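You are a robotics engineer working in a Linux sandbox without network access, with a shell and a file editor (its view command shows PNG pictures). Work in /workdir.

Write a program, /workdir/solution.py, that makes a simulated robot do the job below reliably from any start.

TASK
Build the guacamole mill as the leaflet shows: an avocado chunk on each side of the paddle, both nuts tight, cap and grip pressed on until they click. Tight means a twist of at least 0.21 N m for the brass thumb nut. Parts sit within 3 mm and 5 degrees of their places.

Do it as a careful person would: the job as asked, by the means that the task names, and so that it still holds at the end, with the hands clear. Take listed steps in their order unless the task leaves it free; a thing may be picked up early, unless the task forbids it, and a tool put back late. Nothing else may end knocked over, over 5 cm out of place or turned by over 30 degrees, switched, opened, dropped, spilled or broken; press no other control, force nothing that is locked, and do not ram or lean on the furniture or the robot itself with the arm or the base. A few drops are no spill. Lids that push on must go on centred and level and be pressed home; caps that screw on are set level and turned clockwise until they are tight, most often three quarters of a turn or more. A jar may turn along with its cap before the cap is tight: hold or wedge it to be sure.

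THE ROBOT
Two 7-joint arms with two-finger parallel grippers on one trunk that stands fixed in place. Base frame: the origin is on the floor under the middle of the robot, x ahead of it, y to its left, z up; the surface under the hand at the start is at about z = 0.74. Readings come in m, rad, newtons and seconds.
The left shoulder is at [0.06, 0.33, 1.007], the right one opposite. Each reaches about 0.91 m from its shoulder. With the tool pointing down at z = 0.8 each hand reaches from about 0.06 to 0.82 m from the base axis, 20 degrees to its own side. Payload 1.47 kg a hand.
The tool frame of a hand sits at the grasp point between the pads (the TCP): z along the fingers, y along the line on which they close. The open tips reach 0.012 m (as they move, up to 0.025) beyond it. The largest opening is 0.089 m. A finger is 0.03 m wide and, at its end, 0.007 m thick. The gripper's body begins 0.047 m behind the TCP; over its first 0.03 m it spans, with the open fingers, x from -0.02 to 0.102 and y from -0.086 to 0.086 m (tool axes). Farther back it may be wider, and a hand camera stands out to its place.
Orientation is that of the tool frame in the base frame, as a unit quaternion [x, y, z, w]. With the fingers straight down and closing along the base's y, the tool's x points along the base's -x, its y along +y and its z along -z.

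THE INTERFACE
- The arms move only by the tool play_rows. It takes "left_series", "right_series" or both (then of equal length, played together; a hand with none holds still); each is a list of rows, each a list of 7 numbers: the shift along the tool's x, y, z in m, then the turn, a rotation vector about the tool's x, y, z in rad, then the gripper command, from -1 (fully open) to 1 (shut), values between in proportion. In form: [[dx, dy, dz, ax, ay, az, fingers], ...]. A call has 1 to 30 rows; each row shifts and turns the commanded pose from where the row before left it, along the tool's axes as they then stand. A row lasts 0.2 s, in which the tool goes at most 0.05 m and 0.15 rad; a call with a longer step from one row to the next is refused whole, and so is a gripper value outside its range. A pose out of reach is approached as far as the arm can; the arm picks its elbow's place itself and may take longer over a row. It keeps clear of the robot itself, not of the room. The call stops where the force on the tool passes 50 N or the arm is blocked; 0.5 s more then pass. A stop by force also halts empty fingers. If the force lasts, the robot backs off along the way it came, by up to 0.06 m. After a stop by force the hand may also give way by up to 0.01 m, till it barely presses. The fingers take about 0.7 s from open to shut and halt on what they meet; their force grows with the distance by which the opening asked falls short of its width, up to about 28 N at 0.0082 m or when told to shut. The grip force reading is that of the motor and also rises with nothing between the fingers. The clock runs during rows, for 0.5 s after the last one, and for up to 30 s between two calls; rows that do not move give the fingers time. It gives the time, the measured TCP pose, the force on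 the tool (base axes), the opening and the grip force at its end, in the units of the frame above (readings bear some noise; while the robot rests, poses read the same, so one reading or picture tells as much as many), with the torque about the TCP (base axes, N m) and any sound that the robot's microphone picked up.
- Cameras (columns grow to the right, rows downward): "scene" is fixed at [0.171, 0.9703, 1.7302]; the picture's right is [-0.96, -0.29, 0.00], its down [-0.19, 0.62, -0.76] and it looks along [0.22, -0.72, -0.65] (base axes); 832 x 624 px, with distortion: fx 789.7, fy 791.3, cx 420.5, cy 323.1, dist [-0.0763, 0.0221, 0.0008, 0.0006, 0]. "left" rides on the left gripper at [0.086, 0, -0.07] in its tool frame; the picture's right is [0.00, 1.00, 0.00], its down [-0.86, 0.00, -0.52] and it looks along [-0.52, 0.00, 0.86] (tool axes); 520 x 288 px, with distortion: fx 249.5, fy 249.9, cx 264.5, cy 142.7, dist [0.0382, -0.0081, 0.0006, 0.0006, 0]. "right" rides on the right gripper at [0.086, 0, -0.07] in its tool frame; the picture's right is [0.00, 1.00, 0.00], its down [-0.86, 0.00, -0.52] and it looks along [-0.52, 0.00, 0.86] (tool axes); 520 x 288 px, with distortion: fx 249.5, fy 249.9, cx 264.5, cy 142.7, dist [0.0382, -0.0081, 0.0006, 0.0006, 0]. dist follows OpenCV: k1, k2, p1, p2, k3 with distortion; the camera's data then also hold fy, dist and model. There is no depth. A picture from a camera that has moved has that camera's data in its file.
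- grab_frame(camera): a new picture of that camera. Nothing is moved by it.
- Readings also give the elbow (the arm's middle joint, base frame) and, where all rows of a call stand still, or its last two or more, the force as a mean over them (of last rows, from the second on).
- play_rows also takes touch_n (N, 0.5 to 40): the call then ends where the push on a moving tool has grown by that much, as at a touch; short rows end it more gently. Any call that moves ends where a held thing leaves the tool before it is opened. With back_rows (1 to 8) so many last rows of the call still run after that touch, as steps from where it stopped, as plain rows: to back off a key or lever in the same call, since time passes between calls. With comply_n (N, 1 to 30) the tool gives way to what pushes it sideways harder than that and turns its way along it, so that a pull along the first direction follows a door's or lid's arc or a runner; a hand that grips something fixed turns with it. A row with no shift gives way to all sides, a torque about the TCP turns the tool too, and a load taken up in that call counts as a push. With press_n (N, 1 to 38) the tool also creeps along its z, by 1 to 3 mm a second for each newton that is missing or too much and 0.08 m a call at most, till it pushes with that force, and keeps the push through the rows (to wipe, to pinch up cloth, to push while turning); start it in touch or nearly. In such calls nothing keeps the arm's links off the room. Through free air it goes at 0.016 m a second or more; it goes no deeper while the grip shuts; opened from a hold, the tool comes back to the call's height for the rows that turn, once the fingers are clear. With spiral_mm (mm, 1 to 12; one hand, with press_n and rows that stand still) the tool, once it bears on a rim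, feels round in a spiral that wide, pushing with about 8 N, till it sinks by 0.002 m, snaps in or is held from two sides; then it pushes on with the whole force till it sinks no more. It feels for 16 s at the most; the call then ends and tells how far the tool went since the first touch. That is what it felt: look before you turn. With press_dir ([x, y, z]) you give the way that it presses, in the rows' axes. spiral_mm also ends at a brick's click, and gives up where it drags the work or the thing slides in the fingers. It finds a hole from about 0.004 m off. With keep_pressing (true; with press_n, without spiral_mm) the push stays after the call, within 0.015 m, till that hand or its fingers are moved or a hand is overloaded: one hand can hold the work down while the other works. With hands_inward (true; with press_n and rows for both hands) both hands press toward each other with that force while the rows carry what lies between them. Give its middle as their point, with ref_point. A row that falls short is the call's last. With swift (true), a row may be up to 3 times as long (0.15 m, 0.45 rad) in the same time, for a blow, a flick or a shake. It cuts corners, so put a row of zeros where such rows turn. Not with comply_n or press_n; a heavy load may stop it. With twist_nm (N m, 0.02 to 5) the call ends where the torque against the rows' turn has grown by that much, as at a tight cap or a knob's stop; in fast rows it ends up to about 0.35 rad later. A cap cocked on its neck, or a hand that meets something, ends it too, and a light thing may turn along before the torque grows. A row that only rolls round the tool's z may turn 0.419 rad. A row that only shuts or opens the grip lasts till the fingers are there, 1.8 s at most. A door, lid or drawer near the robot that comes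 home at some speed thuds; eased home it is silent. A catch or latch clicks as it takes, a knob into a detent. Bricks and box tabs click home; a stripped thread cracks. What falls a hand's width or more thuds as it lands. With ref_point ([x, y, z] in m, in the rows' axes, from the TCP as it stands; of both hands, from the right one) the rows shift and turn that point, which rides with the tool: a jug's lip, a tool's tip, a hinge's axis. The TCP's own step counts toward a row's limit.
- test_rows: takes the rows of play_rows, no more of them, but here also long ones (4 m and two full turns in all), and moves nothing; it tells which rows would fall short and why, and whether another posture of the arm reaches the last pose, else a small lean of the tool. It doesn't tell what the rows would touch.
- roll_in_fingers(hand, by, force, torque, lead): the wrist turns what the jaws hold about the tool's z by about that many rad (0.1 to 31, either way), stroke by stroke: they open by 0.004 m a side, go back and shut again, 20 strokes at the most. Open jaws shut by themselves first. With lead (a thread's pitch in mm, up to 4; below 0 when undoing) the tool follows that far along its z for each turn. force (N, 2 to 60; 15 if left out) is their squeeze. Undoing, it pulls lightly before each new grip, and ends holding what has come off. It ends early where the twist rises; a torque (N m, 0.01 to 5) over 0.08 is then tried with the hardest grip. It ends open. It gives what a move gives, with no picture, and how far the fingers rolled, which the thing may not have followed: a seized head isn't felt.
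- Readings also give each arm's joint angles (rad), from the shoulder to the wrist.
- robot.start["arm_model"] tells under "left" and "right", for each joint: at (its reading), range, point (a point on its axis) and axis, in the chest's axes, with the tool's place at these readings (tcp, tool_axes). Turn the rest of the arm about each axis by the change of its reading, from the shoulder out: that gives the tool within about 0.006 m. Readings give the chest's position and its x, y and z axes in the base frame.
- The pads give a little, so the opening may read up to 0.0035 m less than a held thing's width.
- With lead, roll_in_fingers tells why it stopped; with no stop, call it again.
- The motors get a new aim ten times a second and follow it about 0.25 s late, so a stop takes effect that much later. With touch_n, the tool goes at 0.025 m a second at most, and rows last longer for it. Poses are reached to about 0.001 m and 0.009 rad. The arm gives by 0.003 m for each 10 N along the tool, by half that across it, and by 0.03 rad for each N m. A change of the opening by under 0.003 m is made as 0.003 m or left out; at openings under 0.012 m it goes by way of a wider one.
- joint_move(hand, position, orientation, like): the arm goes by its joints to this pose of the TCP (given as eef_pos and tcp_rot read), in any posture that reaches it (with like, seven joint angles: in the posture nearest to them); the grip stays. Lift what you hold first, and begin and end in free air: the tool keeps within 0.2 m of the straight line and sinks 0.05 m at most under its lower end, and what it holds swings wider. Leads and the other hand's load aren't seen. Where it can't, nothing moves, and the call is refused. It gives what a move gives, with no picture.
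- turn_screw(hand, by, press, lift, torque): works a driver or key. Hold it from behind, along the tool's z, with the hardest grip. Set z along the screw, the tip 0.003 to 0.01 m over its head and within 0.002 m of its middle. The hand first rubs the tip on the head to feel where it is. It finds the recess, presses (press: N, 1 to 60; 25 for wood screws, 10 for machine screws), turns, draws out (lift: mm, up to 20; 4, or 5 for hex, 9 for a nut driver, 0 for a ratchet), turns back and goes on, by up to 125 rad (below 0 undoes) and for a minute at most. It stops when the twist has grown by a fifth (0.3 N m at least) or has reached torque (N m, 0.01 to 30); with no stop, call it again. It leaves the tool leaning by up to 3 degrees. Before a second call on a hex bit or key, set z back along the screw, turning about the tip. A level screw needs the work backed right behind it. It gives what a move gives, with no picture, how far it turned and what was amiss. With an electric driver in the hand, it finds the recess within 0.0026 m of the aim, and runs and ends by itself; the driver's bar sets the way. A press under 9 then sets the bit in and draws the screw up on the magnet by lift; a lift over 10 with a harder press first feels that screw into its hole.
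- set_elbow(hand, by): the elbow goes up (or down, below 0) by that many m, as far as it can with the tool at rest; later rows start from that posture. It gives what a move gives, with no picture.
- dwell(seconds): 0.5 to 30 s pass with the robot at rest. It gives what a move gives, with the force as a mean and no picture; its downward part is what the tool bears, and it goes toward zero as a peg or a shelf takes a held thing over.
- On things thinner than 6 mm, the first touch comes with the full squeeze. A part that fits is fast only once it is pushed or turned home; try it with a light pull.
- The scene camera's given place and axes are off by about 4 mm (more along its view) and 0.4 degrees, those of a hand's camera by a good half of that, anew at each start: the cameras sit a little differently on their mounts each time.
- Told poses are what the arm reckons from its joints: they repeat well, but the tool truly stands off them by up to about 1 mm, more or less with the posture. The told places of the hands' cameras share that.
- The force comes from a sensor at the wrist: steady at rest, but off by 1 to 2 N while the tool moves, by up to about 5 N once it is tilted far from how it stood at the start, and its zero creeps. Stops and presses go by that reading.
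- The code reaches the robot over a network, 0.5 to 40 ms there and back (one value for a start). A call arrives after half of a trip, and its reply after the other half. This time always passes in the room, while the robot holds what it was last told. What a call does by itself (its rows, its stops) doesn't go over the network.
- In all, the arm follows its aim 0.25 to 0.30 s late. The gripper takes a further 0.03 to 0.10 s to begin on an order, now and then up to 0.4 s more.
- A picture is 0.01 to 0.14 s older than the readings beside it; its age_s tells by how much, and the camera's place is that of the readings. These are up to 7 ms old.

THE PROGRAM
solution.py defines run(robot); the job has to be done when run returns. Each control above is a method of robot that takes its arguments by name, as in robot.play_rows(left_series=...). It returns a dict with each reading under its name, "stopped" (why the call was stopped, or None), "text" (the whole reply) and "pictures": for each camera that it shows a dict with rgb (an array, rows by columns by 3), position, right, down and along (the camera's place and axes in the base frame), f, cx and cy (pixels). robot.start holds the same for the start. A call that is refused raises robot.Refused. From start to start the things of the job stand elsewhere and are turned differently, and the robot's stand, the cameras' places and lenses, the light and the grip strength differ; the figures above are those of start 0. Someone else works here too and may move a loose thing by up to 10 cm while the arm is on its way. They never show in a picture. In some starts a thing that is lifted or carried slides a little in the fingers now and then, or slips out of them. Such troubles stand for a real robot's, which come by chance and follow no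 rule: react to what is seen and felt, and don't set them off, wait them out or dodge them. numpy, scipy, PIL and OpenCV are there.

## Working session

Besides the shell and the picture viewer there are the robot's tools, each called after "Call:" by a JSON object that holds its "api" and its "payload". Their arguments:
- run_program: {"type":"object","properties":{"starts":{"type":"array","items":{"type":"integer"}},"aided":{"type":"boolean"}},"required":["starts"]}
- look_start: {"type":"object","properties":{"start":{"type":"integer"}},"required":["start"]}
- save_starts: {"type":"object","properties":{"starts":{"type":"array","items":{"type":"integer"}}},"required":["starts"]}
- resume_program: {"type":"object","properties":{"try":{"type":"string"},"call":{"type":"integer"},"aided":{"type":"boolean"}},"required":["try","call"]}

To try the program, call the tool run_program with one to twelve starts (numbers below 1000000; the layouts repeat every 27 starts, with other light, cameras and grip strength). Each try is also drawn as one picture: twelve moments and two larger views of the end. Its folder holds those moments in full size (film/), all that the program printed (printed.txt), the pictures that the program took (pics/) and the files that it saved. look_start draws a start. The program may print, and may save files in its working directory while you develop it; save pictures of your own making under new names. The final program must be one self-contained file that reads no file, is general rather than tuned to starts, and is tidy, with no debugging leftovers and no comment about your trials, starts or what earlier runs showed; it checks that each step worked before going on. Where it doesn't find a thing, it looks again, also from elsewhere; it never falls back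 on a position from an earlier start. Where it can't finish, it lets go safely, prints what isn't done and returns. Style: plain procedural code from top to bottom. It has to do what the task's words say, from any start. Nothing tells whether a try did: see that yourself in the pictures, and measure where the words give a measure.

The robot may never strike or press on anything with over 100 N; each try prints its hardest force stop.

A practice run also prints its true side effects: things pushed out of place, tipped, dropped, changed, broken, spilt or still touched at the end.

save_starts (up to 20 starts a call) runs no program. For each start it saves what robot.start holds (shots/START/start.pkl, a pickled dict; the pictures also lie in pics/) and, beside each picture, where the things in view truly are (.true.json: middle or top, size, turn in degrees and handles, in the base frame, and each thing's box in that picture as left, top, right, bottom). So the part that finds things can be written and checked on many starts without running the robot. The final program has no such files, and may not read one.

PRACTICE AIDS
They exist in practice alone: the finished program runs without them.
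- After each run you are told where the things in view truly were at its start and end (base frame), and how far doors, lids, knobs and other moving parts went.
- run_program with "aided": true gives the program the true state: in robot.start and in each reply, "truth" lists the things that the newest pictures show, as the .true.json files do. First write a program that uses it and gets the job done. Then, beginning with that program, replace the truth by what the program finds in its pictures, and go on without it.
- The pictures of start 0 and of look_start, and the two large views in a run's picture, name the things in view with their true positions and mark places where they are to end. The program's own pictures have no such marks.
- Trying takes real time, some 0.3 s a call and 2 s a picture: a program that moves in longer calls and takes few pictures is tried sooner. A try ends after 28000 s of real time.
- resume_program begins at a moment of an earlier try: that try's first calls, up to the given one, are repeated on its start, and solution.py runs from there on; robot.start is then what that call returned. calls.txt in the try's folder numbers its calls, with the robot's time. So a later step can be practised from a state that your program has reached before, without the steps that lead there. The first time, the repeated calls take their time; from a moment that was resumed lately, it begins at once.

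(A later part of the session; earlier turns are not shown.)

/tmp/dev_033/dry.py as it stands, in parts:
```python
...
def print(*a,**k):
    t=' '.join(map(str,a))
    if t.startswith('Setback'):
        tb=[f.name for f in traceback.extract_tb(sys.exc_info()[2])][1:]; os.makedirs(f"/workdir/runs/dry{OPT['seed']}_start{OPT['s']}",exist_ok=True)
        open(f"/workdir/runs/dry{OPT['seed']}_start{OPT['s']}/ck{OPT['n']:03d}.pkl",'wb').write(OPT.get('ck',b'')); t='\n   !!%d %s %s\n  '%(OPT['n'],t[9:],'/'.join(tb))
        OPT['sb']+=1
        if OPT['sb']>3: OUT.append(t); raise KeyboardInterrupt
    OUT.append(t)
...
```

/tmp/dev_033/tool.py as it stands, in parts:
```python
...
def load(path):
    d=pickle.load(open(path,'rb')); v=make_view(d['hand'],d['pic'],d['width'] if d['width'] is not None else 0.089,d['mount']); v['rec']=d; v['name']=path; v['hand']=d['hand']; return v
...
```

```bash
cd /workdir; sed -n 60,170p runs/033_start342/log.txt | cut -c1-220; cat dev/dbg.py | head -80
```

```text
  62.1 #27 join r  [ 0.6158 -0.0997  1.0376] F [0.0, 0.4, 1.0] T [0.02, 0.07, -0.07] w 0.0889 0.0  
  68.7 #28 play r {'touch_n': 8} [ 0.6162 -0.1002  0.8933] F [-0.3, 0.4, 1.3] T [0.01, 0.05, -0.07] w 0.0889 0.0  
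  69.5 #29 play r {'touch_n': 8} [ 0.6163 -0.1002  0.8893] F [0.1, 0.4, 1.2] T [0.01, 0.08, -0.08] w 0.0889 0.0  
  69.5 #30 look right
  69.5 measure base 0.98 [ 0.6551 -0.1006  0.752 ] [ 0.0009 -0.0003 -0.    ] 0.4
  69.5 route False 2
  72.2 #31 play r  [ 0.6159 -0.1002  1.0877] F [0.4, 0.2, 1.1] T [0.04, 0.1, -0.07] w 0.0889 0.1  
  73.5 #32 join r  [ 0.7055 -0.1628  1.0695] F [0.2, 0.5, 0.9] T [-0.01, 0.06, -0.09] w 0.0889 0.0  
  75.4 #33 join r  [ 0.7773 -0.2458  1.0374] F [0.1, 0.2, 0.9] T [0.03, 0.04, -0.06] w 0.0889 0.0  
  76.5 #34 join r  [ 0.8223 -0.3458  0.9889] F [-0.1, 0.3, 0.7] T [-0.01, 0.0, -0.07] w 0.0889 0.0  
  78.4 #35 join r  [ 0.8378 -0.4517  0.9309] F [-0.2, 0.4, 0.5] T [-0.01, -0.02, -0.06] w 0.0889 0.1  
  80.6 #36 play r  [ 0.8377 -0.4526  0.8324] F [-0.2, 0.5, 0.6] T [-0.02, -0.02, -0.06] w 0.0889 0.1  
  82.0 #37 play r  [ 0.8377 -0.4526  0.8324] F [-0.2, 0.5, 0.8] T [-0.02, -0.02, -0.06] w 0.0255 0.1  
  82.0 #38 look right
  82.0 hover long spacer 0.88 [ 0.0004  0.     -0.    ] 90
  83.1 #39 play r  [ 0.8376 -0.4526  0.8167] F [-0.1, 0.1, 0.9] T [0.04, 0.03, -0.04] w 0.0255 0.0  
  85.0 #40 play r {'touch_n': 4} [ 0.8382 -0.4531  0.7918] F [0.1, 0.4, 0.8] T [-0.01, 0.02, -0.05] w 0.0255 0.1  
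  87.0 #41 play r {'touch_n': 4} [ 0.8383 -0.4532  0.7718] F [0.0, 0.2, 0.9] T [0.02, 0.03, -0.06] w 0.0255 0.1  
  88.0 #42 play r  [ 0.8384 -0.4532  0.772 ] F [0.2, 0.1, 0.9] T [0.01, 0.05, -0.05] w 0.0182 27.0  
  88.0 #43 look right
  88.0 in hand 0.19 [-0.0002 -0.     -0.0014] [-0.   0.1 -0. ] [0.12]
  89.4 #44 play r  [ 0.8384 -0.4528  0.7835] F [-0.2, 0.2, 0.5] T [0.01, -0.02, -0.06] w 0.0182 27.0  
  90.8 #45 play r  [ 0.8381 -0.4527  0.8312] F [-0.2, 0.5, 0.4] T [-0.02, -0.01, -0.06] w 0.0182 26.9  
  90.8 SETBACK there is no room to set the long spacer down as it is held 
  90.8 #46 look right
  90.8 #47 look left
  90.8 #48 look right
  90.8 in hand 0.63 [-0.0001 -0.0001 -0.0002] [-0.   0.4 -0.1] [ 0.52  0.4  -0.01  0.    0.42]
  92.7 #49 play r  [ 0.839  -0.4529  0.7978] F [-0.1, 0.4, 0.5] T [-0.01, -0.01, -0.05] w 0.0182 26.7  
  95.3 #50 play r {'touch_n': 4} [ 0.8387 -0.4529  0.7716] F [-0.4, 0.5, 2.3] T [0.0, 0.03, -0.04] w 0.0182 26.6  
  95.3 height -0.0006 [ 0.0003 -0.0003] False
  96.3 #51 play r  [ 0.8388 -0.4528  0.7704] F [-0.2, 0.2, 0.8] T [0.02, -0.01, -0.05] w 0.0277 0.0  
  97.8 #52 play r  [ 0.838  -0.4527  0.7912] F [-0.1, 0.6, 0.6] T [-0.04, 0.0, -0.07] w 0.0277 0.1  
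  99.0 #53 play r  [ 0.8383 -0.4531  0.8314] F [0.1, 0.1, 0.7] T [0.03, 0.03, -0.05] w 0.0277 0.1  
  99.0 ===== long spacer checkpoint 53 real 98928
  99.0 route True 2
 101.1 #54 join r  [ 0.7657 -0.417   0.8627] F [0.1, 0.5, 1.0] T [0.01, 0.07, -0.1] w 0.0277 0.1  
 101.1 #55 look right
 101.1 close look long spacer [(0.81, array([ 0.8041, -0.4184,  0.7499]), 90), (0.8, array([ 0.8037, -0.4483,  0.7499]), 90)]
 101.1 route True 2
 106.3 #56 join r  [ 0.7787 -0.4177  0.8523] F [0.0, 0.2, 0.3] T [-0.01, 0.0, -0.01] w 0.0277 0.1  
 106.3 #57 look right
 106.3 close look long spacer [(0.76, array([ 0.8037, -0.4486,  0.7498]), 90), (0.74, array([ 0.8044, -0.4187,  0.7498]), 90)]
 106.3 to beat 0.23
 106.3 askew []
 106.3 way round long spacer [ 0.8044 -0.4187  0.7498] 90 [-0.9999 -0.01    0.0013] -179 None
 106.3 route True 2
 134.5 #58 join r  [ 0.7674 -0.4191  0.8633] F [0.1, 0.7, 1.2] T [-0.03, 0.07, -0.12] w 0.0277 0.0  
 134.5 #59 look right
 134.5 close look long spacer [(0.79, array([ 0.8034, -0.4488,  0.7499]), 90), (0.75, array([ 0.8037, -0.4191,  0.7499]), 90)]
 134.5 route True 2
 139.6 #60 join r  [ 0.7784 -0.4188  0.8525] F [-0.1, -0.1, 0.1] T [0.03, -0.01, -0.01] w 0.0277 0.1  
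 139.6 #61 look right
 139.6 close look long spacer [(0.73, array([ 0.8034, -0.4488,  0.7499]), 90), (0.7, array([ 0.8037, -0.4188,  0.7498]), 90)]
 139.6 to beat 0.24
 139.6 askew []
 139.6 way round long spacer [ 0.8037 -0.4188  0.7498] 90 [1.     0.0092 0.0002] 1 None
 139.6 SETBACK there is no way to move the long spacer aside 
 139.6 #62 look right
 139.6 #63 look left
 139.6 ===== long spacer checkpoint 63 real 99015
 139.6 route True 2
 151.8 #64 join r  [ 0.7661 -0.4485  0.8636] F [0.2, 0.4, 1.1] T [0.01, 0.08, -0.1] w 0.0277 0.0  
 151.8 #65 look right
 151.8 close look long spacer [(0.74, array([ 0.8032, -0.4491,  0.75  ]), 90), (0.63, array([ 0.8051, -0.4172,  0.7498]), 90)]
 151.8 route True 2
 157.1 #66 join r  [ 0.778  -0.449   0.8523] F [-0.2, -0.1, 0.1] T [0.02, -0.05, -0.02] w 0.0277 0.0  
 157.1 #67 look right
 157.1 close look long spacer [(0.74, array([ 0.8034, -0.4491,  0.7498]), 89), (0.64, array([ 0.8053, -0.4172,  0.7499]), 90)]
 157.1 to beat 0.79
 157.1 way round long spacer [ 0.8034 -0.4491  0.7498] 89 [-0.9939  0.1095  0.0101] 174 None
 157.1 plan right 11.14 0.026000000000000002 tool lean 19
 157.1 route False 2
 160.9 #68 play r  [ 0.7776 -0.4489  0.8773] F [-0.2, -0.3, 0.9] T [0.05, -0.04, -0.01] w 0.0277 0.2  
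 162.3 #69 join r  [ 0.7798 -0.3629  0.9243] F [-0.3, -0.2, 0.4] T [0.04, -0.05, -0.02] w 0.0277 0.1  
 163.9 #70 join r  [ 0.7544 -0.271   0.965 ] F [0.0, 0.3, 0.6] T [-0.02, 0.0, -0.06] w 0.0277 0.0  
 165.3 #71 join r  [ 0.6995 -0.1806  0.9961] F [-0.1, 0.1, 0.7] T [0.06, 0.0, -0.06] w 0.0277 0.1  
 166.7 #72 join r  [ 0.6177 -0.1007  1.0129] F [0.3, 0.2, 1.1] T [0.03, 0.09, -0.07] w 0.0277 0.2  
 172.5 #73 play r {'touch_n': 8} [ 0.617  -0.1003  0.8877] F [0.1, 0.7, 1.5] T [-0.04, 0.1, -0.1] w 0.0277 0.0  
 172.5 #74 look right
 172.5 measure base 0.97 [ 0.6555 -0.1001  0.752 ] [ 0.0004  0.0004 -0.    ] 0.4
 172.5 route False 2
 175.4 #75 play r  [ 0.617  -0.1007  1.1377] F [0.4, 0.5, 1.4] T [-0.02, 0.12, -0.11] w 0.0277 0.0  
 176.4 #76 join r  [ 0.7061 -0.1639  1.1011] F [0.0, 0.2, 0.8] T [0.0, 0.04, -0.07] w 0.0277 0.0  
 178.3 #77 join r  [ 0.777  -0.2459  1.0498] F [0.0, 0.4, 0.8] T [0.0, 0.01, -0.07] w 0.0277 0.0  
 179.4 #78 join r  [ 0.823  -0.3452  0.9847] F [-0.3, 0.4, 1.2] T [-0.02, 0.01, -0.05] w 0.0277 0.0  
 181.3 #79 join r  [ 0.8386 -0.4522  0.9076] F [0.0, 0.0, 0.7] T [0.04, 0.01, -0.04] w 0.0277 0.0  
 183.3 #80 play r  [ 0.8389 -0.4532  0.8315] F [0.2, 0.3, 0.6] T [0.0, 0.04, -0.06] w 0.0277 0.1  
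 184.0 #81 play r  [ 0.8389 -0.4532  0.8315] F [0.1, 0.3, 0.6] T [0.0, 0.03, -0.06] w 0.0277 0.1  
 184.0 #82 look right
 184.0 hover long spacer 0.84 [-0.      0.0001  0.0001] 89
 185.1 #83 play r  [ 0.8389 -0.4532  0.8173] F [0.0, 0.5, 0.9] T [-0.04, 0.02, -0.07] w 0.0277 0.0  
 187.1 #84 play r {'touch_n': 4} [ 0.8385 -0.453   0.7922] F [0.2, 0.3, 0.8] T [-0.01, 0.03, -0.06] w 0.0277 0.1  
 189.0 #85 play r {'touch_n': 4} [ 0.8389 -0.4532  0.7718] F [0.1, 0.3, 0.8] T [-0.01, 0.04, -0.07] w 0.0277 0.1  
 190.0 #86 play r  [ 0.8389 -0.4532  0.7718] F [0.2, 0.3, 0.9] T [0.01, 0.05, -0.06] w 0.0182 27.6  
 190.0 #87 look right
 190.0 in hand 0.17 [-0.     -0.     -0.0005] [-0. -0. -0.] [0.14]
 191.4 #88 play r  [ 0.839  -0.4531  0.7838] F [0.3, 0.4, 0.5] T [-0.02, 0.04, -0.07] w 0.0182 26.9  
 193.0 #89 play r  [ 0.8394 -0.4532  0.8315] F [0.2, 0.1, 0.4] T [0.03, 0.04, -0.06] w 0.0182 27.1  
 193.0 SETBACK there is no room to set the long spacer down as it is held 
 193.0 #90 look right
 193.0 #91 look left
 193.0 #92 look right
 193.0 in hand 0.49 [-0.0001  0.     -0.0002] [ 0.   0.1 -0.1] [ 0.44  0.35  0.24 -0.    0.32]
 194.8 #93 play r  [ 0.8393 -0.4532  0.7969] F [0.3, 0.1, 0.5] T [0.02, 0.05, -0.04] w 0.0182 27.0  
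 197.5 #94 play r {'touch_n': 4} [ 0.8392 -0.4531  0.7716] F [0.0, 0.2, 2.0] T [0.01, 0.11, -0.05] w 0.0182 27.3  
 197.5 height -0.0004 [ 0.0004 -0.0001] False
 198.5 #95 play r  [ 0.8391 -0.4532  0.7706] F [0.1, 0.4, 0.6] T [-0.02, 0.03, -0.07] w 0.0277 0.0  
 200.1 #96 play r  [ 0.8391 -0.453   0.7908] F [0.0, 0.4, 0.6] T [-0.02, 0.01, -0.07] w 0.0277 0.0  
 201.2 #97 play r  [ 0.839  -0.4535  0.8308] F [-0.1, 0.1, 0.4] T [0.02, -0.01, -0.05] w 0.0277 0.1  
 201.2 ===== long spacer checkpoint 97 real 99085


import pickle as _pk, time as _tm, base64 as _b64, zlib as _zl, traceback as _tb
np.set_printoptions(precision=4, suppress=True, linewidth=200, legacy='1.25') if np.__version__ >= '2' else np.set_printoptions(precision=4, suppress=True, linewidth=200)
_command = command
_LOG = {'n': 0}
class _Enough(Exception): pass
_run = run
def run(robot):
    try: _run(robot)
    except _Enough: print('dev time limit', undone())
def log(*a):
    with open('log.txt', 'a') as f: print('%6.1f' % STATE['readings']['time'], *a, file=f)
def checkpoint(name):
    if 'tag' not in _LOG:
        for p in STATE['parts']: log(p['kind'], '%.2f' % p['score'], middle_of(p), '%.0f' % lean_of(p['pose']))
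    _LOG['tag'] = name
    if STATE['readings']['time'] - _LOG.setdefault('t0', STATE['readings']['time']) > 2800: raise _Enough()
    d = {k: v for k, v in STATE.items() if k not in ('robot', 'readings')}
    d['readings'] = {k: v for k, v in STATE['readings'].items() if k not in ('pictures', 'truth', 'text')}
    d['start'] = {k: STATE['robot'].start[k] for k in ('arm_model', 'chest position')}
    _pk.dump(d, open('ck%03d.pkl' % _LOG['n'], 'wb')); return '===== %s checkpoint %d real %d' % (name, _LOG['n'], _tm.time() % 100000)
def peek(hand):
    look(hand)
_get_ready, _take_stock = get_ready, take_stock
def get_ready(robot):
    _LOG['resumed'] = RESUME and robot.start['time'] > 1
    restore(robot, *RESUME) if _LOG['resumed'] else _get_ready(robot)
def take_stock():
    if not _LOG['resumed']: _take_stock()
def restore(robot, blob, n):
    d = _pk.loads(_zl.decompress(_b64.b64decode(blob)))
    robot.start.update(d.pop('start')); STATE.update({'heard': '', 'wood': {}, 'least gap': 0.0015, 'plan': None, 'failed': collections.Counter(), 'missed': {h: [] for h in HANDS}, **d}, robot=robot); _LOG['n'] = n
def command(name, **k):
    h = k.get('hand') or k.get('camera') or ('left' if 'left_series' in k else 'right')
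    _LOG['n'] += 1
    try:
        r = _command(name, **k)
    except Setback as e:
        log('#%d' % _LOG['n'], name, 'REFUSED', e); raise
    if name == 'grab_frame':
        _pk.dump({'pic': r['pictures'][h], 'hand': h, 'width': STATE['readings'].get(h + '_width'), 'mount': STATE['mount'].get(h), 'truth': r.get('truth'), 'tag': _LOG.get('tag'), 'parts': STATE.get('parts'), 'held': STATE.get('held'), 'bench': STATE.get('bench'), 'battens': STATE.get('battens'), 'wood': dict(STATE['wood'])}, open('v%03d.pkl' % _LOG['n'], 'wb'))
        log('#%d' % _LOG['n'], 'look', h)
    elif name != 'dwell':
        o = {a: b for a, b in k.items() if not a.endswith('series') and a not in ('press_dir', 'hand', 'position', 'orientation', 'like')}
        extra = {a: b for a, b in r.items() if not a.startswith(('left_', 'right_', 'chest', 'left j', 'right j')) and a not in ('time', 'text', 'stopped', 'pictures', 'truth')}
        log('#%d' % _LOG['n'], name[:4], h[0], o or '', np.array(r[h + '_eef_pos']), 'F', r[h + '_ft_force'], 'T', r[h + '_ft_torque'], 'w', r[h + '_width'], r[h + '_gripper_force'], (r['stopped'] or '').replace('the force on the tool changed by as much as was asked', 'TOUCH').split('; the commanded')[0][:200], extra or '')
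    return r
```

```bash
cd /workdir; grep -H "out of reach" runs/0{28,29,30,31,32,33}_*/log.txt | sed -e 's/F \[.*w /w /' -e 's/hand out of reach, approached as far as the arm can//' | cut -c6-230 | awk '{print}' | head -70; echo; grep -c REFUSED runs/03[123]_*/log.txt | grep -v ":0"
```

```text
030_start235/log.txt: 563.6 #290 play l  [ 0.5301 -0.1553  1.0092] w 3: the arm is stretched; short by 0.008 m and 0.0 rad)'}
032_start290/log.txt: 749.9 #402 play r  [ 0.624  -0.2251  0.9781] w 4: joint 4 at its end (1 is at the shoulder); short by 0.008 m and 0.035 rad)'}
032_start292/log.txt:1466.1 #642 play r  [ 0.3379 -0.2872  0.8884] w 30: the arm would meet the robot's body; short by 0.012 m and 0.087 rad)"}
032_start292/log.txt:1466.8 #643 play r  [ 0.3379 -0.2873  0.8883] w 1: the arm would meet the robot's body; short by 0.013 m and 0.087 rad)"}
032_start292/log.txt:1468.1 #647 play r  [ 0.3379 -0.2872  0.8883] w 1: joint 7 at its end (1 is at the shoulder); short by 0.025 m and 0.0 rad)'}
032_start292/log.txt:1575.0 #690 play r  [ 0.3633 -0.368   0.8733] w 6: joint 7 at its end (1 is at the shoulder); short by 0.016 m and 0.087 rad)'}
032_start292/log.txt:1576.2 #694 play r  [ 0.3633 -0.3675  0.8751] w 1: joint 7 at its end (1 is at the shoulder); short by 0.023 m and 0.0 rad)'}
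032_start292/log.txt:1683.0 #737 play r  [ 0.3638 -0.3586  0.8749] w 5: joint 7 at its end (1 is at the shoulder); short by 0.008 m and 0.052 rad)'}
032_start292/log.txt:1684.2 #741 play r  [ 0.364  -0.3587  0.876 ] w 1: joint 7 at its end (1 is at the shoulder); short by 0.023 m and 0.0 rad)'}
033_start335/log.txt:1467.0 #655 play l  [ 0.2762 -0.1822  0.9209] w 6: the arm would meet the other arm; short by 0.022 m and 0.0 rad)'}
033_start335/log.txt:1468.8 #658 play l  [ 0.2764 -0.1834  0.9209] w 1: the arm would meet the other arm; short by 0.009 m and 0.0 rad)'}
033_start335/log.txt:1469.5 #659 play l {'touch_n': 4} [ 0.2764 -0.1834  0.9209] w 1: the arm would meet the other arm; short by 0.004 m and 0.0 rad)'}
033_start335/log.txt:1519.8 #681 play l  [ 0.2755 -0.1833  0.9219] w 6: the arm would meet the other arm; short by 0.023 m and 0.0 rad)'}
033_start335/log.txt:1520.6 #683 play l  [ 0.276  -0.1832  0.922 ] w 1: the arm would meet the other arm; short by 0.009 m and 0.0 rad)'}
033_start335/log.txt:1521.4 #684 play l {'touch_n': 4} [ 0.2759 -0.1832  0.922 ] w 1: the arm would meet the other arm; short by 0.003 m and 0.0 rad)'}
033_start335/log.txt:1571.4 #706 play l  [ 0.2755 -0.1834  0.9259] w 6: the arm would meet the other arm; short by 0.027 m and 0.0 rad)'}
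033_start335/log.txt:1610.4 #725 play l  [ 0.2756 -0.1834  0.924 ] w 6: the arm would meet the other arm; short by 0.025 m and 0.0 rad)'}
033_start335/log.txt:1611.2 #727 play l  [ 0.2756 -0.1834  0.9238] w 1: the arm would meet the other arm; short by 0.01 m and 0.0 rad)'}
033_start335/log.txt:1611.9 #728 play l {'touch_n': 4} [ 0.2756 -0.1834  0.9239] w 1: the arm would meet the other arm; short by 0.004 m and 0.0 rad)'}
033_start335/log.txt:1612.7 #729 play l {'touch_n': 4} [ 0.2756 -0.1834  0.9239] w 1: the arm would meet the other arm; short by 0.004 m and 0.0 rad)'}
033_start335/log.txt:1664.8 #751 play l  [ 0.2759 -0.1826  0.9249] w 6: the arm would meet the other arm; short by 0.026 m and 0.0 rad)'}
033_start346/log.txt: 166.8 #89 play r  [ 0.5762 -0.2234  1.0232] w 1: joint 4 at its end (1 is at the shoulder); short by 0.003 m and 0.017 rad)'}
033_start346/log.txt: 169.9 #91 play r {'touch_n': 4} [ 0.5772 -0.2224  1.0178] w lies on the row's line, as far along as the tool got"}
033_start346/log.txt: 204.6 #111 play r {'touch_n': 4} [ 0.577  -0.2233  1.0127] w 3: joint 4 at its end (1 is at the shoulder); short by 0.005 m and 0.0 rad)'}
033_start346/log.txt: 205.7 #112 play r {'touch_n': 4} [ 0.5784 -0.2227  1.0059] w 3: joint 4 at its end (1 is at the shoulder); short by 0.005 m and 0.0 rad)'}
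033_start346/log.txt: 207.0 #113 play r {'touch_n': 9} [ 0.5809 -0.2215  0.9945] w 4: joint 4 at its end (1 is at the shoulder); short by 0.005 m and 0.0 rad)'}
033_start346/log.txt: 208.3 #114 play r {'touch_n': 9} [ 0.5832 -0.2214  0.9827] w 4: joint 4 at its end (1 is at the shoulder); short by 0.005 m and 0.0 rad)'}
033_start346/log.txt: 209.7 #115 play r {'touch_n': 9} [ 0.5858 -0.2209  0.9723] w 4: joint 4 at its end (1 is at the shoulder); short by 0.005 m and 0.0 rad)'}
033_start346/log.txt: 211.0 #116 play r {'touch_n': 9} [ 0.5872 -0.2205  0.962 ] w 4: joint 4 at its end (1 is at the shoulder); short by 0.005 m and 0.0 rad)'}
033_start346/log.txt: 212.3 #117 play r {'touch_n': 9} [ 0.5892 -0.219   0.9495] w 4: joint 4 at its end (1 is at the shoulder); short by 0.005 m and 0.0 rad)'}
033_start346/log.txt: 215.4 #119 play r {'touch_n': 9} [ 0.5904 -0.2178  0.9365] w 2: joint 4 at its end (1 is at the shoulder); short by 0.005 m and 0.0 rad)'}
033_start346/log.txt: 217.7 #121 play r {'touch_n': 9} [ 0.5924 -0.2169  0.9188] w 5: joint 4 at its end (1 is at the shoulder); short by 0.005 m and 0.0 rad)'}
033_start346/log.txt: 220.2 #123 play r {'touch_n': 9} [ 0.5941 -0.2157  0.8984] w 6: joint 4 at its end (1 is at the shoulder); short by 0.005 m and 0.0 rad)'}
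033_start346/log.txt: 222.1 #124 play r {'touch_n': 9} [ 0.5958 -0.2138  0.8744] w 7: joint 4 at its end (1 is at the shoulder); short by 0.005 m and 0.0 rad)'}
033_start346/log.txt: 229.8 #128 play r  [ 0.5979 -0.2118  0.9465] w 5: the arm is stretched; short by 0.01 m and 0.0 rad)'}
033_start346/log.txt:1866.8 #879 play r  [ 0.347  -0.4318  0.8734] w 7: joint 7 at its end (1 is at the shoulder); short by 0.009 m and 0.052 rad)'}
033_start346/log.txt:1868.0 #883 play r  [ 0.3468 -0.4313  0.8747] w 1: joint 7 at its end (1 is at the shoulder); short by 0.023 m and 0.0 rad)'}
033_start346/log.txt:1955.3 #923 play r  [ 0.3463 -0.3283  0.8727] w 13: joint 7 at its end (1 is at the shoulder); short by 0.006 m and 0.052 rad)'}
033_start346/log.txt:2046.4 #967 play r  [ 0.3477 -0.3272  0.8732] w 13: joint 7 at its end (1 is at the shoulder); short by 0.006 m and 0.052 rad)'}

runs/031_start277/log.txt:1
runs/031_start283/log.txt:1
runs/031_start286/log.txt:2
runs/031_start287/log.txt:1
runs/032_start289/log.txt:1
runs/032_start290/log.txt:2
runs/032_start292/log.txt:8
runs/032_start295/log.txt:1
runs/032_start300/log.txt:1
runs/032_start312/log.txt:1
runs/033_start324/log.txt:1
runs/033_start340/log.txt:1
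runs/033_start344/log.txt:2
runs/033_start346/log.txt:6grep: runs/028_*/log.txt: No such file or directory
```

```bash
cd /workdir; sed -n 1428,1450p runs/033_start346/log.txt | cut -c1-330; echo ...; sed -n 1630,1665p runs/033_start346/log.txt | cut -c1-250
```

```text
1843.6 #864 play r  [ 0.326  -0.2461  0.9533] F [0.9, 0.7, 0.8] T [-0.09, 0.11, -0.01] w 0.0344 0.0  
1846.2 #865 join r  [ 0.3098 -0.2502  0.8527] F [0.7, 0.4, 0.4] T [-0.04, 0.09, -0.01] w 0.0344 0.1  
1846.9 #866 play r  [ 0.3093 -0.2501  0.8277] F [0.5, 0.4, 0.4] T [-0.03, 0.07, -0.02] w 0.0344 0.1  
1847.9 #867 play r  [ 0.3094 -0.2501  0.8278] F [0.7, 0.4, 0.6] T [-0.04, 0.1, -0.02] w 0.0244 0.0  
1847.9 #868 look right
1847.9 hover cap 0.94 [-0.0002  0.     -0.0003] 90
1848.8 #869 play r  [ 0.3104 -0.25    0.8134] F [0.7, 0.6, 0.7] T [-0.08, 0.1, -0.02] w 0.0244 0.0  
1850.8 #870 play r {'touch_n': 4} [ 0.3097 -0.2505  0.7876] F [0.3, 0.5, 0.6] T [-0.05, 0.05, -0.01] w 0.0244 0.0  
1852.7 #871 play r {'touch_n': 4} [ 0.3103 -0.2504  0.7677] F [0.8, 0.6, 0.7] T [-0.07, 0.11, -0.02] w 0.0244 0.0  
1853.7 #872 play r  [ 0.3102 -0.2504  0.7676] F [0.7, 0.7, 0.8] T [-0.09, 0.09, -0.02] w 0.0184 27.7  
1853.7 #873 look right
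1853.7 in hand 0.96 [-0.0001 -0.     -0.0002] [ 0.  -0.1 -0. ] [0.76]
1855.0 #874 play r  [ 0.31   -0.2504  0.7796] F [0.4, 0.6, 0.4] T [-0.08, 0.06, -0.02] w 0.0184 27.3  
1856.3 #875 play r  [ 0.3101 -0.2503  0.8279] F [0.4, 0.4, 0.4] T [-0.05, 0.06, -0.02] w 0.0184 27.7  
1856.3 route True 2
1858.2 #876 play r  [ 0.3099 -0.2511  0.9274] F [0.5, 1.0, 0.2] T [-0.13, 0.07, -0.03] w 0.0184 28.1  
1858.2 #877 joint_move REFUSED the robot refused a call: it found no way there; nothing moved
1864.8 #878 play r  [ 0.3369 -0.3366  0.8743] F [0.3, -2.1, 2.4] T [-0.2, 0.27, 0.22] w 0.0184 27.6  
1866.8 #879 play r  [ 0.347  -0.4318  0.8734] F [0.8, -2.0, 1.7] T [-0.05, 0.28, 0.29] w 0.0184 27.5  {'right hand out of reach, approached as far as the arm can': 'row 7 (row 7: joint 7 at its end (1 is at the shoulder); short by 0.009 m and 0.052 rad)'}
1866.8 SETBACK the right hand was short of its goal 
1866.8 #880 look right
1866.8 #881 look left
1866.8 #882 look right
...
2104.6 way round cap [ 0.3188 -0.2399  0.7488] 90 [-0.667  -0.7451  0.0012] -132 None
2104.6 aside cap right 20.28 0.024
2104.6 route True 2
2110.8 #997 play r  [ 0.3254 -0.2465  0.953 ] F [-0.3, 0.7, 0.3] T [-0.09, -0.05, -0.02] w 0.0264 0.2  
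2113.4 #998 join r  [ 0.3113 -0.2481  0.8279] F [0.6, 1.0, 0.1] T [-0.12, 0.07, -0.02] w 0.0264 0.0  
2114.7 #999 play r  [ 0.3114 -0.2481  0.8279] F [0.3, 0.9, 0.1] T [-0.11, 0.03, -0.02] w 0.0232 0.1  
2114.7 #1000 look right
2114.7 hover cap 1.0 [-0.0001 -0.0001 -0.0003] 90
2115.7 #1001 play r  [ 0.3116 -0.2479  0.8129] F [0.1, 0.8, 0.2] T [-0.11, 0.01, -0.02] w 0.0232 0.1  
2117.6 #1002 play r {'touch_n': 4} [ 0.3115 -0.2478  0.7882] F [0.1, 0.8, 0.2] T [-0.09, 0.0, -0.02] w 0.0232 0.1  
2119.5 #1003 play r {'touch_n': 4} [ 0.3116 -0.2486  0.7677] F [0.2, 0.9, 0.5] T [-0.11, 0.01, -0.03] w 0.0232 0.0  
2120.5 #1004 play r  [ 0.3115 -0.2487  0.7677] F [0.0, 0.8, 0.4] T [-0.1, 0.01, -0.03] w 0.0184 28.1  
2120.5 #1005 look right
2120.5 in hand 0.89 [-0.     -0.      0.0002] [ 0.  -0.1 -0. ] [0.75]
2121.8 #1006 play r  [ 0.3118 -0.2486  0.7801] F [0.4, 0.7, -0.2] T [-0.1, 0.06, -0.03] w 0.0184 27.9  
2123.2 #1007 play r  [ 0.3111 -0.2488  0.8276] F [0.5, 1.0, 0.0] T [-0.12, 0.06, -0.03] w 0.0184 27.5  
2123.2 route False 2
2125.2 #1008 play r  [ 0.3115 -0.2487  0.9024] F [0.4, 0.8, -0.2] T [-0.1, 0.05, -0.03] w 0.0184 27.8  
2128.1 #1009 join r  [ 0.2481 -0.3437  0.8316] F [1.4, 1.6, -1.1] T [-0.24, 0.17, -0.1] w 0.0184 27.9  
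2131.1 #1010 join r  [ 0.2678 -0.419   0.8398] F [2.0, 1.2, -1.1] T [-0.15, 0.08, -0.34] w 0.0184 28.4  
2134.0 #1011 join r  [ 0.3377 -0.3967  0.8443] F [2.0, -0.1, -0.1] T [0.04, 0.02, -0.23] w 0.0184 28.1  
2134.0 #1012 look right
2134.0 in hand 1.0 [0.     0.     0.0001] [ 0.  -0.1 -0. ] [ 0.9   0.84 -0.07 -0.03  0.84]
2137.1 #1013 play r {'touch_n': 8} [ 0.3378 -0.3974  0.7967] F [1.9, 0.1, -0.3] T [0.02, 0.0, -0.24] w 0.0184 28.0  
2138.8 #1014 play r {'touch_n': 4} [ 0.338  -0.3976  0.7844] F [2.0, 0.2, -0.6] T [-0.01, -0.04, -0.25] w 0.0184 28.2  
2138.8 height 0.0 [ 0.0001 -0.0003] False
2139.8 #1015 play r  [ 0.338  -0.3976  0.7844] F [2.0, 0.2, -0.3] T [-0.01, -0.04, -0.25] w 0.0264 0.1  
2141.3 #1016 play r  [ 0.3378 -0.3978  0.8039] F [1.8, 0.0, -0.2] T [0.0, -0.04, -0.22] w 0.0264 0.0  
2142.4 #1017 play r  [ 0.3375 -0.3976  0.8442] F [1.7, 0.0, 0.2] T [0.04, 0.01, -0.21] w 0.0264 0.0  
2142.4 ===== cap checkpoint 1017 real 2283
2142.4 route False 2
2146.3 #1018 join r  [ 0.2786 -0.4223  0.8075] F [1.8, 1.4, -0.8] T [-0.2, 0.1, -0.29] w 0.0264 0.1  
2149.7 #1019 join r  [ 0.3325 -0.3784  0.8459] F [0.6, 1.1, -0.5] T [-0.16, 0.05, -0.12] w 0.0264 0.1  
2149.7 #1020 look right
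2149.7 close look cap [(0.88, array([ 0.3512, -0.4115,  0.761 ]), 0)]
2149.7 route True 2
```

```bash
cd /workdir; cat /tmp/tl.py; python3 /tmp/tl.py 033; cat /tmp/fin.py; python3 /tmp/fin.py 033; ls runs/033_start346 | grep -v '^v\|^ck'
```

```text
import pickle,glob,sys,re,numpy as np
for run in sorted(glob.glob('/workdir/runs/'+sys.argv[1]+'*')):
    o=run[-8:]; prev=None; seq=[]
    for f in sorted(glob.glob(run+'/v*.pkl'),key=lambda f:int(f.split('/v')[-1][:-4]))[-75:]:
        r=pickle.load(open(f,'rb')); T={t['name']:t for t in r['truth'] or []}
        if r['tag'] not in('crank','grip','cap','nut') or not all(k in T for k in('mashing paddle','mill base','steel hopper')): continue
        b=np.array(T['mill base']['centre']); p=T['mashing paddle']; c=T.get('black crank')
        s='%s p%.1f h%+.1f'%(r['tag'][:2],p['tilt'],(T['steel hopper']['centre'][1]-b[1])*1000)+(' c%.1f'%c['tilt'] if c and c['centre'][2]>0.95 else '')
        if s[2:]!=(prev or '')[2:]: seq.append(s)
        prev=s
    print(o,' | '.join(seq))
start324 nu p0.0 h+0.0 | cr p0.0 h+0.0 c0.0 | cr p1.0 h+0.0 c6.0 | ca p1.0 h+0.0 c3.0 | gr p1.0 h+0.0 c2.0 | cr p1.0 h+0.0 c3.0
start325 nu p1.0 h+1.0 | nu p1.0 h+0.0 | nu p1.0 h+1.0 | cr p1.0 h+1.0 c1.0 | cr p2.0 h+1.0 c6.0 | gr p2.0 h+1.0 c7.0 | ca p2.0 h+1.0 c4.0 | gr p2.0 h+1.0 c2.0 | cr p2.0 h+1.0 c4.0
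start329 nu p0.0 h-1.0 | nu p0.0 h-2.0 | cr p0.0 h-2.0 c1.0 | cr p0.0 h-2.0 c5.0 | ca p0.0 h-2.0 c3.0 | gr p0.0 h-2.0 c2.0 | cr p0.0 h-2.0 c3.0
start331 nu p0.0 h+0.0 | nu p0.0 h-1.0 | cr p0.0 h-1.0 c1.0 | cr p1.0 h-1.0 c6.0 | ca p1.0 h-1.0 c3.0 | gr p1.0 h-1.0 c2.0 | cr p1.0 h-1.0 c3.0
start335 nu p1.0 h-1.0 | cr p1.0 h-1.0 c0.0 | cr p1.0 h-1.0 c4.0 | gr p1.0 h-1.0 c5.0 | ca p1.0 h-1.0 c2.0 | gr p1.0 h-1.0 c1.0 | cr p1.0 h-1.0 c2.0
start336 nu p1.0 h+1.0 | nu p0.0 h+0.0 | nu p2.0 h+0.0 | nu p2.0 h+1.0 | cr p2.0 h+1.0 c1.0 | cr p2.0 h+1.0 c7.0 | ca p2.0 h+1.0 c4.0 | gr p2.0 h+1.0 c2.0 | cr p2.0 h+1.0 c4.0
start338 nu p1.0 h-2.0 | cr p1.0 h-2.0 c8.0 | cr p0.0 h-2.0 c6.0 | ca p0.0 h-2.0 c2.0 | gr p0.0 h-2.0 c1.0 | cr p0.0 h-2.0 c2.0
start340 nu p0.0 h-2.0 | nu p0.0 h-1.0 | nu p0.0 h-2.0 | nu p0.0 h-1.0 | nu p0.0 h-2.0 | cr p0.0 h-2.0 c0.0 | cr p0.0 h-2.0 c5.0 | ca p0.0 h-2.0 c2.0
start342 nu p0.0 h-2.0 | nu p0.0 h-1.0 | nu p0.0 h-2.0 | nu p0.0 h-1.0 | cr p0.0 h-1.0 c0.0 | cr p0.0 h-1.0 c5.0 | ca p0.0 h-1.0 c2.0
start344 nu p0.0 h+0.0 | nu p0.0 h+1.0 | nu p0.0 h+0.0 | nu p0.0 h+1.0 | nu p0.0 h+0.0 | cr p0.0 h+0.0 c0.0 | cr p0.0 h+0.0 c5.0 | gr p1.0 h+0.0 c5.0 | ca p1.0 h+0.0 c3.0 | gr p0.0 h+0.0 c2.0 | cr p1.0 h+0.0 c3.0
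start346 gr p1.0 h-2.0 c5.0 | gr p2.0 h+0.0 c7.0 | gr p2.0 h+0.0 c4.0 | gr p2.0 h+0.0 c1.0
start350 nu p1.0 h-2.0 | nu p1.0 h-1.0 | nu p1.0 h-2.0 | nu p1.0 h-1.0 | nu p1.0 h-2.0 | cr p1.0 h-2.0 c0.0 | cr p1.0 h-2.0 c5.0 | ca p0.0 h-2.0 c2.0 | gr p0.0 h-2.0 c1.0 | cr p0.0 h-2.0 c2.0
import pickle,glob,sys,re,numpy as np
def w(a,p=180): return (a+p/2)%p-p/2
for run in sorted(glob.glob('/workdir/runs/'+sys.argv[1]+'*')):
    last={}
    for f in sorted(glob.glob(run+'/v*.pkl'),key=lambda f:int(f.split('/v')[-1][:-4]))[-60:]:
        by={}
        for t in pickle.load(open(f,'rb'))['truth'] or []: by.setdefault(t['name'],[]).append(t)
        for k,v in by.items():
            if len(v)>=len(last.get(k,[])): last[k]=v
    if 'mill base' not in last or 'mashing paddle' not in last: continue
    b=last['mill base'][0]; c=np.array(b['centre']); y=np.radians(b['yaw']+90); R=np.array([[np.cos(y),np.sin(y)],[-np.sin(y),np.cos(y)]])
    def loc(t): return (R@(np.array(t['centre'])-c)[:2]*1000).round().astype(int)
    o=run[-12:]
    for k in ('little blue bowl','mashing paddle','peeled avocado chunk','black crank'):
        for t in last.get(k,[]): o+=' | %s %s y%d t%d'%(k.split()[-1][:5],loc(t),w(t['yaw']-b['yaw']) if 'bowl' not in k else 0,t['tilt'])
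    L=open(run+'/log.txt').read()
    print(o)
033_start324 | bowl [-1  1] y0 t0 | paddl [ 1 -1] y0 t1 | chunk [30 -1] y0 t0 | chunk [-28  -1] y1 t0 | crank [  1 -34] y1 t3
033_start325 | bowl [1 1] y0 t0 | paddl [2 0] y1 t2 | chunk [31  1] y-1 t0 | chunk [-27   1] y-1 t0 | crank [  2 -34] y2 t4
033_start329 | bowl [-1  0] y0 t0 | paddl [ 1 -2] y1 t0 | chunk [30 -1] y1 t0 | chunk [-27  -2] y3 t0 | crank [  1 -33] y0 t3
033_start331 | bowl [-1  0] y0 t0 | paddl [0 0] y-1 t1 | chunk [-29   0] y2 t0 | chunk [28  1] y2 t0 | crank [ -1 -33] y0 t3
033_start335 | bowl [ 2 -1] y0 t0 | paddl [ 2 -1] y-2 t1 | chunk [33 -1] y0 t0 | chunk [-25  -1] y0 t0 | crank [  0 -32] y-2 t2
033_start336 | bowl [-1  2] y0 t0 | paddl [0 0] y-1 t2 | chunk [30  1] y0 t0 | chunk [-26   3] y0 t0 | crank [ -1 -34] y-1 t4
033_start338 | bowl [-2  1] y0 t0 | paddl [ 1 -1] y-1 t0 | chunk [29 -1] y0 t0 | chunk [-27  -2] y0 t0 | crank [  1 -32] y0 t2
033_start340 | bowl [2 0] y0 t0 | paddl [ 0 -1] y-1 t0 | chunk [28 -1] y0 t0 | chunk [-27  -1] y0 t0 | crank [  0 -33] y0 t2
033_start342 | bowl [0 1] y0 t0 | paddl [-1 -2] y-1 t0 | chunk [-29  -2] y2 t0 | chunk [28 -1] y1 t0 | crank [ -1 -33] y0 t2
033_start344 | bowl [-1  0] y0 t0 | paddl [1 0] y1 t1 | chunk [31  0] y0 t0 | chunk [-27  -1] y4 t0 | crank [  2 -32] y2 t3
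033_start346 | bowl [0 1] y0 t0 | paddl [ 0 -1] y4 t2 | chunk [30  1] y2 t0 | chunk [-27   0] y1 t0 | crank [  0 -34] y0 t5
033_start350 | bowl [-1  1] y0 t0 | paddl [ 0 -1] y0 t0 | chunk [-28  -1] y0 t0 | chunk [28  0] y3 t0 | crank [  0 -33] y0 t2
calls.txt
film
film.png
log.txt
pics
printed.txt
solution.py
```

```bash
cd /workdir; ls shots | head -3; ls shots/0/ shots/0/pics 2>/dev/null; python3 - <<'E'
import json,glob
f=sorted(glob.glob('/workdir/shots/*/pics/*scene*.true.json'))[0]
d=json.load(open(f)); print(f, type(d))
it=d if isinstance(d,list) else d.get('things',d)
for t in it: print(t)
E
grep -rn "27" dev/*.py | grep -i chunk | head; cat runs/033_start335/printed.txt | tail -12
```

```text
0
1
10
shots/0/:
pics
start.pkl

shots/0/pics:
000_left.json
000_left.png
000_left.true.json
000_right.json
000_right.png
000_right.true.json
000_scene.json
000_scene.png
000_scene.true.json
/workdir/shots/0/pics/000_scene.true.json <class 'dict'>
{'name': 'mill base', 'centre': [0.613, -0.152, 0.852], 'size': [0.23, 0.15, 0.199], 'yaw': -90.0, 'tilt': 0, 'foot_top_z': [0.752, 0.951], 'box': [315, 195, 427, 351]}
{'name': 'little blue bowl', 'centre': [0.638, -0.372, 0.78], 'size': [0.126, 0.123, 0.056], 'yaw': -90.0, 'tilt': 0, 'foot_top_z': [0.752, 0.808], 'box': [367, 207, 426, 252]}
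{'name': 'long spacer', 'centre': [0.766, -0.459, 0.749], 'size': [0.02, 0.02, 0.075], 'yaw': -95.0, 'tilt': 90, 'foot_top_z': [0.736, 0.762], 'box': [340, 207, 372, 222]}
{'name': 'short spacer', 'centre': [0.767, -0.59, 0.749], 'size': [0.02, 0.02, 0.06], 'yaw': 89.0, 'tilt': 90, 'foot_top_z': [0.736, 0.762], 'box': [362, 180, 388, 192]}
{'name': 'long spacer', 'centre': [0.401, -0.397, 0.789], 'size': [0.02, 0.02, 0.075], 'yaw': -180.0, 'tilt': 0, 'foot_top_z': [0.752, 0.827], 'box': [502, 224, 514, 258]}
{'name': 'short spacer', 'centre': [0.634, -0.502, 0.782], 'size': [0.02, 0.02, 0.06], 'yaw': 100.0, 'tilt': 0, 'foot_top_z': [0.752, 0.812], 'box': [413, 206, 420, 212]}
{'name': 'hopper deck', 'centre': [0.632, 0.138, 0.767], 'size': [0.224, 0.144, 0.012], 'yaw': -90.0, 'tilt': 0, 'foot_top_z': [0.761, 0.773], 'box': [238, 350, 366, 463]}
{'name': 'steel hopper', 'centre': [0.444, 0.269, 0.785], 'size': [0.128, 0.128, 0.066], 'yaw': -15.0, 'tilt': 0, 'foot_top_z': [0.752, 0.818], 'box': [340, 434, 427, 523]}
{'name': 'sieve disc', 'centre': [0.41, 0.043, 0.761], 'size': [0.1, 0.1, 0.019], 'yaw': 150.0, 'tilt': 0, 'foot_top_z': [0.752, 0.771], 'box': [418, 376, 476, 418]}
{'name': 'mashing paddle', 'centre': [0.529, -0.497, 0.816], 'size': [0.094, 0.022, 0.128], 'yaw': -90.0, 'tilt': 0, 'foot_top_z': [0.752, 0.88], 'box': [454, 171, 467, 232]}
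{'name': 'peeled avocado chunk', 'centre': [0.52, -0.352, 0.766], 'size': [0.042, 0.029, 0.029], 'yaw': -90.0, 'tilt': 0, 'foot_top_z': [0.752, 0.781], 'box': [438, 244, 456, 265]}
{'name': 'peeled avocado chunk', 'centre': [0.45, -0.352, 0.766], 'size': [0.042, 0.029, 0.029], 'yaw': -90.0, 'tilt': 0, 'foot_top_z': [0.752, 0.781], 'box': [471, 249, 488, 271]}
{'name': 'bearing bridge', 'centre': [0.493, -0.152, 0.768], 'size': [0.22, 0.03, 0.014], 'yaw': -90.0, 'tilt': 0, 'foot_top_z': [0.761, 0.775], 'box': [409, 275, 455, 353]}
{'name': 'black crank', 'centre': [0.427, -0.083, 0.777], 'size': [0.088, 0.024, 0.032], 'yaw': -90.0, 'tilt': 0, 'foot_top_z': [0.761, 0.793], 'box': [444, 320, 467, 361]}
{'name': 'brass thumb nut', 'centre': [0.637, -0.591, 0.752], 'size': [0.03, 0.03, 0.014], 'yaw': -41.0, 'tilt': 50, 'foot_top_z': [0.732, 0.773]}
{'name': 'brass thumb nut', 'centre': [0.471, -0.555, 0.759], 'size': [0.03, 0.03, 0.014], 'yaw': 18.0, 'tilt': 0, 'foot_top_z': [0.752, 0.766], 'box': [485, 204, 499, 214]}
Setback: the left hand was stopped (left hand): the held thing left the tool; the commanded pose is now the measured one.
Setback: the fingers did not close on the grip as they should.
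Setback: the fingers did not close on the grip as they should.
Setback: the grip is no longer where it was.
Setback: the fingers did not close on the grip as they should.
Setback: the grip is no longer where it was.
The mill is built.
```

View /workdir/start0/pics/000_scene.png

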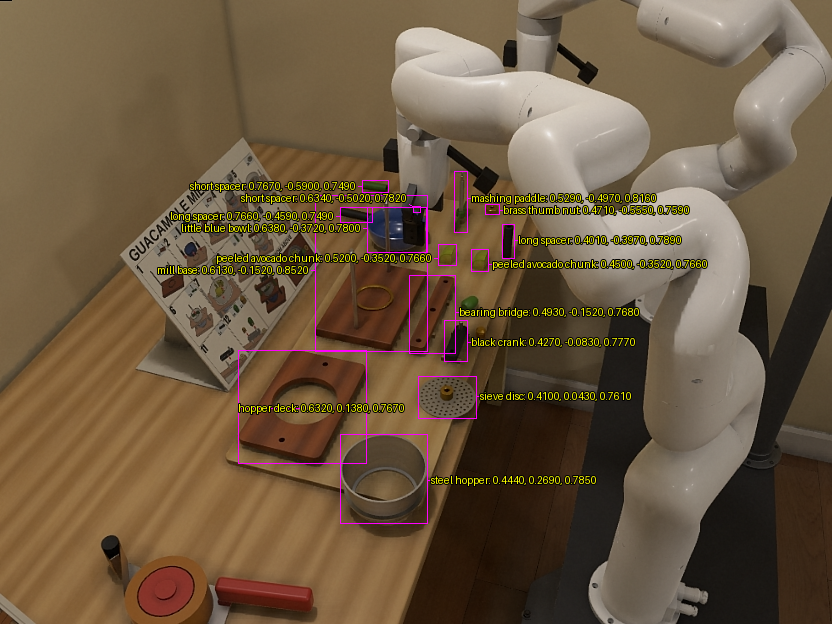

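```bash
cd /workdir; cat > /tmp/ch.py <<'E'
import pickle,glob,sys,re,numpy as np
np.set_printoptions(precision=1,suppress=True,linewidth=200)
rows=[]
for run in sorted(sum([glob.glob('/workdir/runs/'+a+'*') for a in sys.argv[1:]],[])):
    fs=sorted(glob.glob(run+'/v*.pkl'),key=lambda f:int(f.split('/v')[-1][:-4]))
    got=None
    for f in fs[len(fs)//3:]:
        r=pickle.load(open(f,'rb'))
        if r['tag']!='short spacer': 
            if got: break
            continue
        T={}
        for t in r['truth'] or []: T.setdefault(t['name'],[]).append(t)
        if all(k in T for k in ('mill base','mashing paddle','hopper deck','steel hopper')) and len(T.get('peeled avocado chunk',[]))==2:
            got=(r,T); break
    if not got: continue
    r,T=got; b=T['mill base'][0]; c=np.array(b['centre']); y=np.radians(b['yaw']+90); R=np.array([[np.cos(y),np.sin(y)],[-np.sin(y),np.cos(y)]])
    loc=lambda p:(R@(np.array(p)[:3]-c)[:2]*1000)
    tc=sorted([loc(t['centre']) for t in T['peeled avocado chunk']],key=lambda p:p[0])
    P=lambda k:sorted([loc(p['pose'][:3,3]) for p in r['parts'] if p['kind']==k and p['placed']],key=lambda p:p[0])
    row=[loc(T['hopper deck'][0]['centre'])[0],loc(T['steel hopper'][0]['centre'])[0],loc(T['mashing paddle'][0]['centre'])[0],tc[0][0],tc[1][0],P('base')[0][0],P('deck')[0][0],P('paddle')[0][0],P('chunk')[0][0],P('chunk')[1][0]]
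    hands=[p.get('hand') for p in r['parts'] if p['kind']=='chunk']
    print(run[-12:],'true deck/hopper/paddle/chunks',np.array(row[:5]),'believed base/deck/paddle/chunks',np.array(row[5:]),hands); rows.append(row)
print(np.mean(rows,0),np.std(rows,0))
E
python3 /tmp/ch.py 032 033
```

```text
032_start289 true deck/hopper/paddle/chunks [ -1.   0.   1. -28.  30.] believed base/deck/paddle/chunks [  0.2  -0.4   1.2 -30.   32.6] ['right', 'right']
032_start290 true deck/hopper/paddle/chunks [  0.   0.   1. -28.  31.] believed base/deck/paddle/chunks [  1.4   1.2   1.7 -27.   34.1] ['right', 'right']
032_start291 true deck/hopper/paddle/chunks [  0.   1.   2. -26.  28.] believed base/deck/paddle/chunks [  1.4   1.    2.1 -26.7  30.1] ['right', 'right']
032_start292 true deck/hopper/paddle/chunks [  0.   0.   1. -27.  29.] believed base/deck/paddle/chunks [ -0.4   0.4   1.1 -26.9  30.9] ['right', 'right']
032_start294 true deck/hopper/paddle/chunks [  0.  -1.   1. -29.  28.] believed base/deck/paddle/chunks [ -0.1   0.3   0.8 -31.1  29.2] ['right', 'right']
032_start295 true deck/hopper/paddle/chunks [  0.   0.   0. -29.  29.] believed base/deck/paddle/chunks [ -0.8  -0.2  -0.  -29.8  29.9] ['right', 'right']
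032_start300 true deck/hopper/paddle/chunks [  0.   0.   0. -27.  27.] believed base/deck/paddle/chunks [ -1.3  -0.5  -0.9 -29.8  28.5] ['right', 'right']
032_start302 true deck/hopper/paddle/chunks [  0.   0.   1. -29.  28.] believed base/deck/paddle/chunks [ -0.1  -0.    0.7 -30.7  29.4] ['right', 'right']
032_start314 true deck/hopper/paddle/chunks [  1.   2.   3. -26.  30.] believed base/deck/paddle/chunks [  1.5   1.6   3.6 -27.1  32.4] ['right', 'right']
033_start324 true deck/hopper/paddle/chunks [ -1.  -1.   1. -28.  29.] believed base/deck/paddle/chunks [ -0.1  -0.6   0.4 -30.2  30.2] ['right', 'right']
033_start325 true deck/hopper/paddle/chunks [  1.   2.   3. -27.  32.] believed base/deck/paddle/chunks [  1.2   1.3   3.5 -27.2  34.4] ['right', 'right']
033_start329 true deck/hopper/paddle/chunks [  0.  -1.   1. -27.  30.] believed base/deck/paddle/chunks [  0.3   0.4   0.7 -28.8  32.3] ['right', 'right']
033_start331 true deck/hopper/paddle/chunks [  0.  -1.   0. -29.  28.] believed base/deck/paddle/chunks [ -0.4   0.2  -0.2 -28.6  30.1] ['right', 'right']
033_start335 true deck/hopper/paddle/chunks [  1.   2.   3. -26.  33.] believed base/deck/paddle/chunks [  0.1   0.4   2.6 -25.7  33.5] ['right', 'right']
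033_start336 true deck/hopper/paddle/chunks [  1.   1.   2. -26.  31.] believed base/deck/paddle/chunks [  0.4   1.3   2.9 -27.5  33.6] ['right', 'right']
033_start338 true deck/hopper/paddle/chunks [  0.   0.   1. -27.  29.] believed base/deck/paddle/chunks [  0.3   0.6   1.3 -28.5  30.7] ['right', 'right']
033_start340 true deck/hopper/paddle/chunks [ -1.   0.   0. -27.  28.] believed base/deck/paddle/chunks [  0.   -0.4   0.6 -28.8  30.1] ['right', 'right']
033_start342 true deck/hopper/paddle/chunks [  0.   -1.    0.1 -28.9  28. ] believed base/deck/paddle/chunks [ -1.1  -0.4  -0.8 -29.7  29.6] ['right', 'right']
033_start344 true deck/hopper/paddle/chunks [  1.  -1.   1. -27.  30.] believed base/deck/paddle/chunks [ -0.7   0.6   0.7 -28.9  31.4] ['right', 'right']
033_start346 true deck/hopper/paddle/chunks [  0.   -0.1   1.  -27.2  31.1] believed base/deck/paddle/chunks [ -0.9  -0.4   0.4 -29.5  31.2] ['right', 'right']
033_start350 true deck/hopper/paddle/chunks [  0.   1.   2. -27.  28.] believed base/deck/paddle/chunks [  0.6   0.9   3.  -28.7  30.4] ['right', 'right']
[  0.1   0.1   1.2 -27.4  29.4   0.1   0.3   1.2 -28.6  31.2] [0.6 1.  1.  1.  1.5 0.8 0.7 1.3 1.4 1.7]
```

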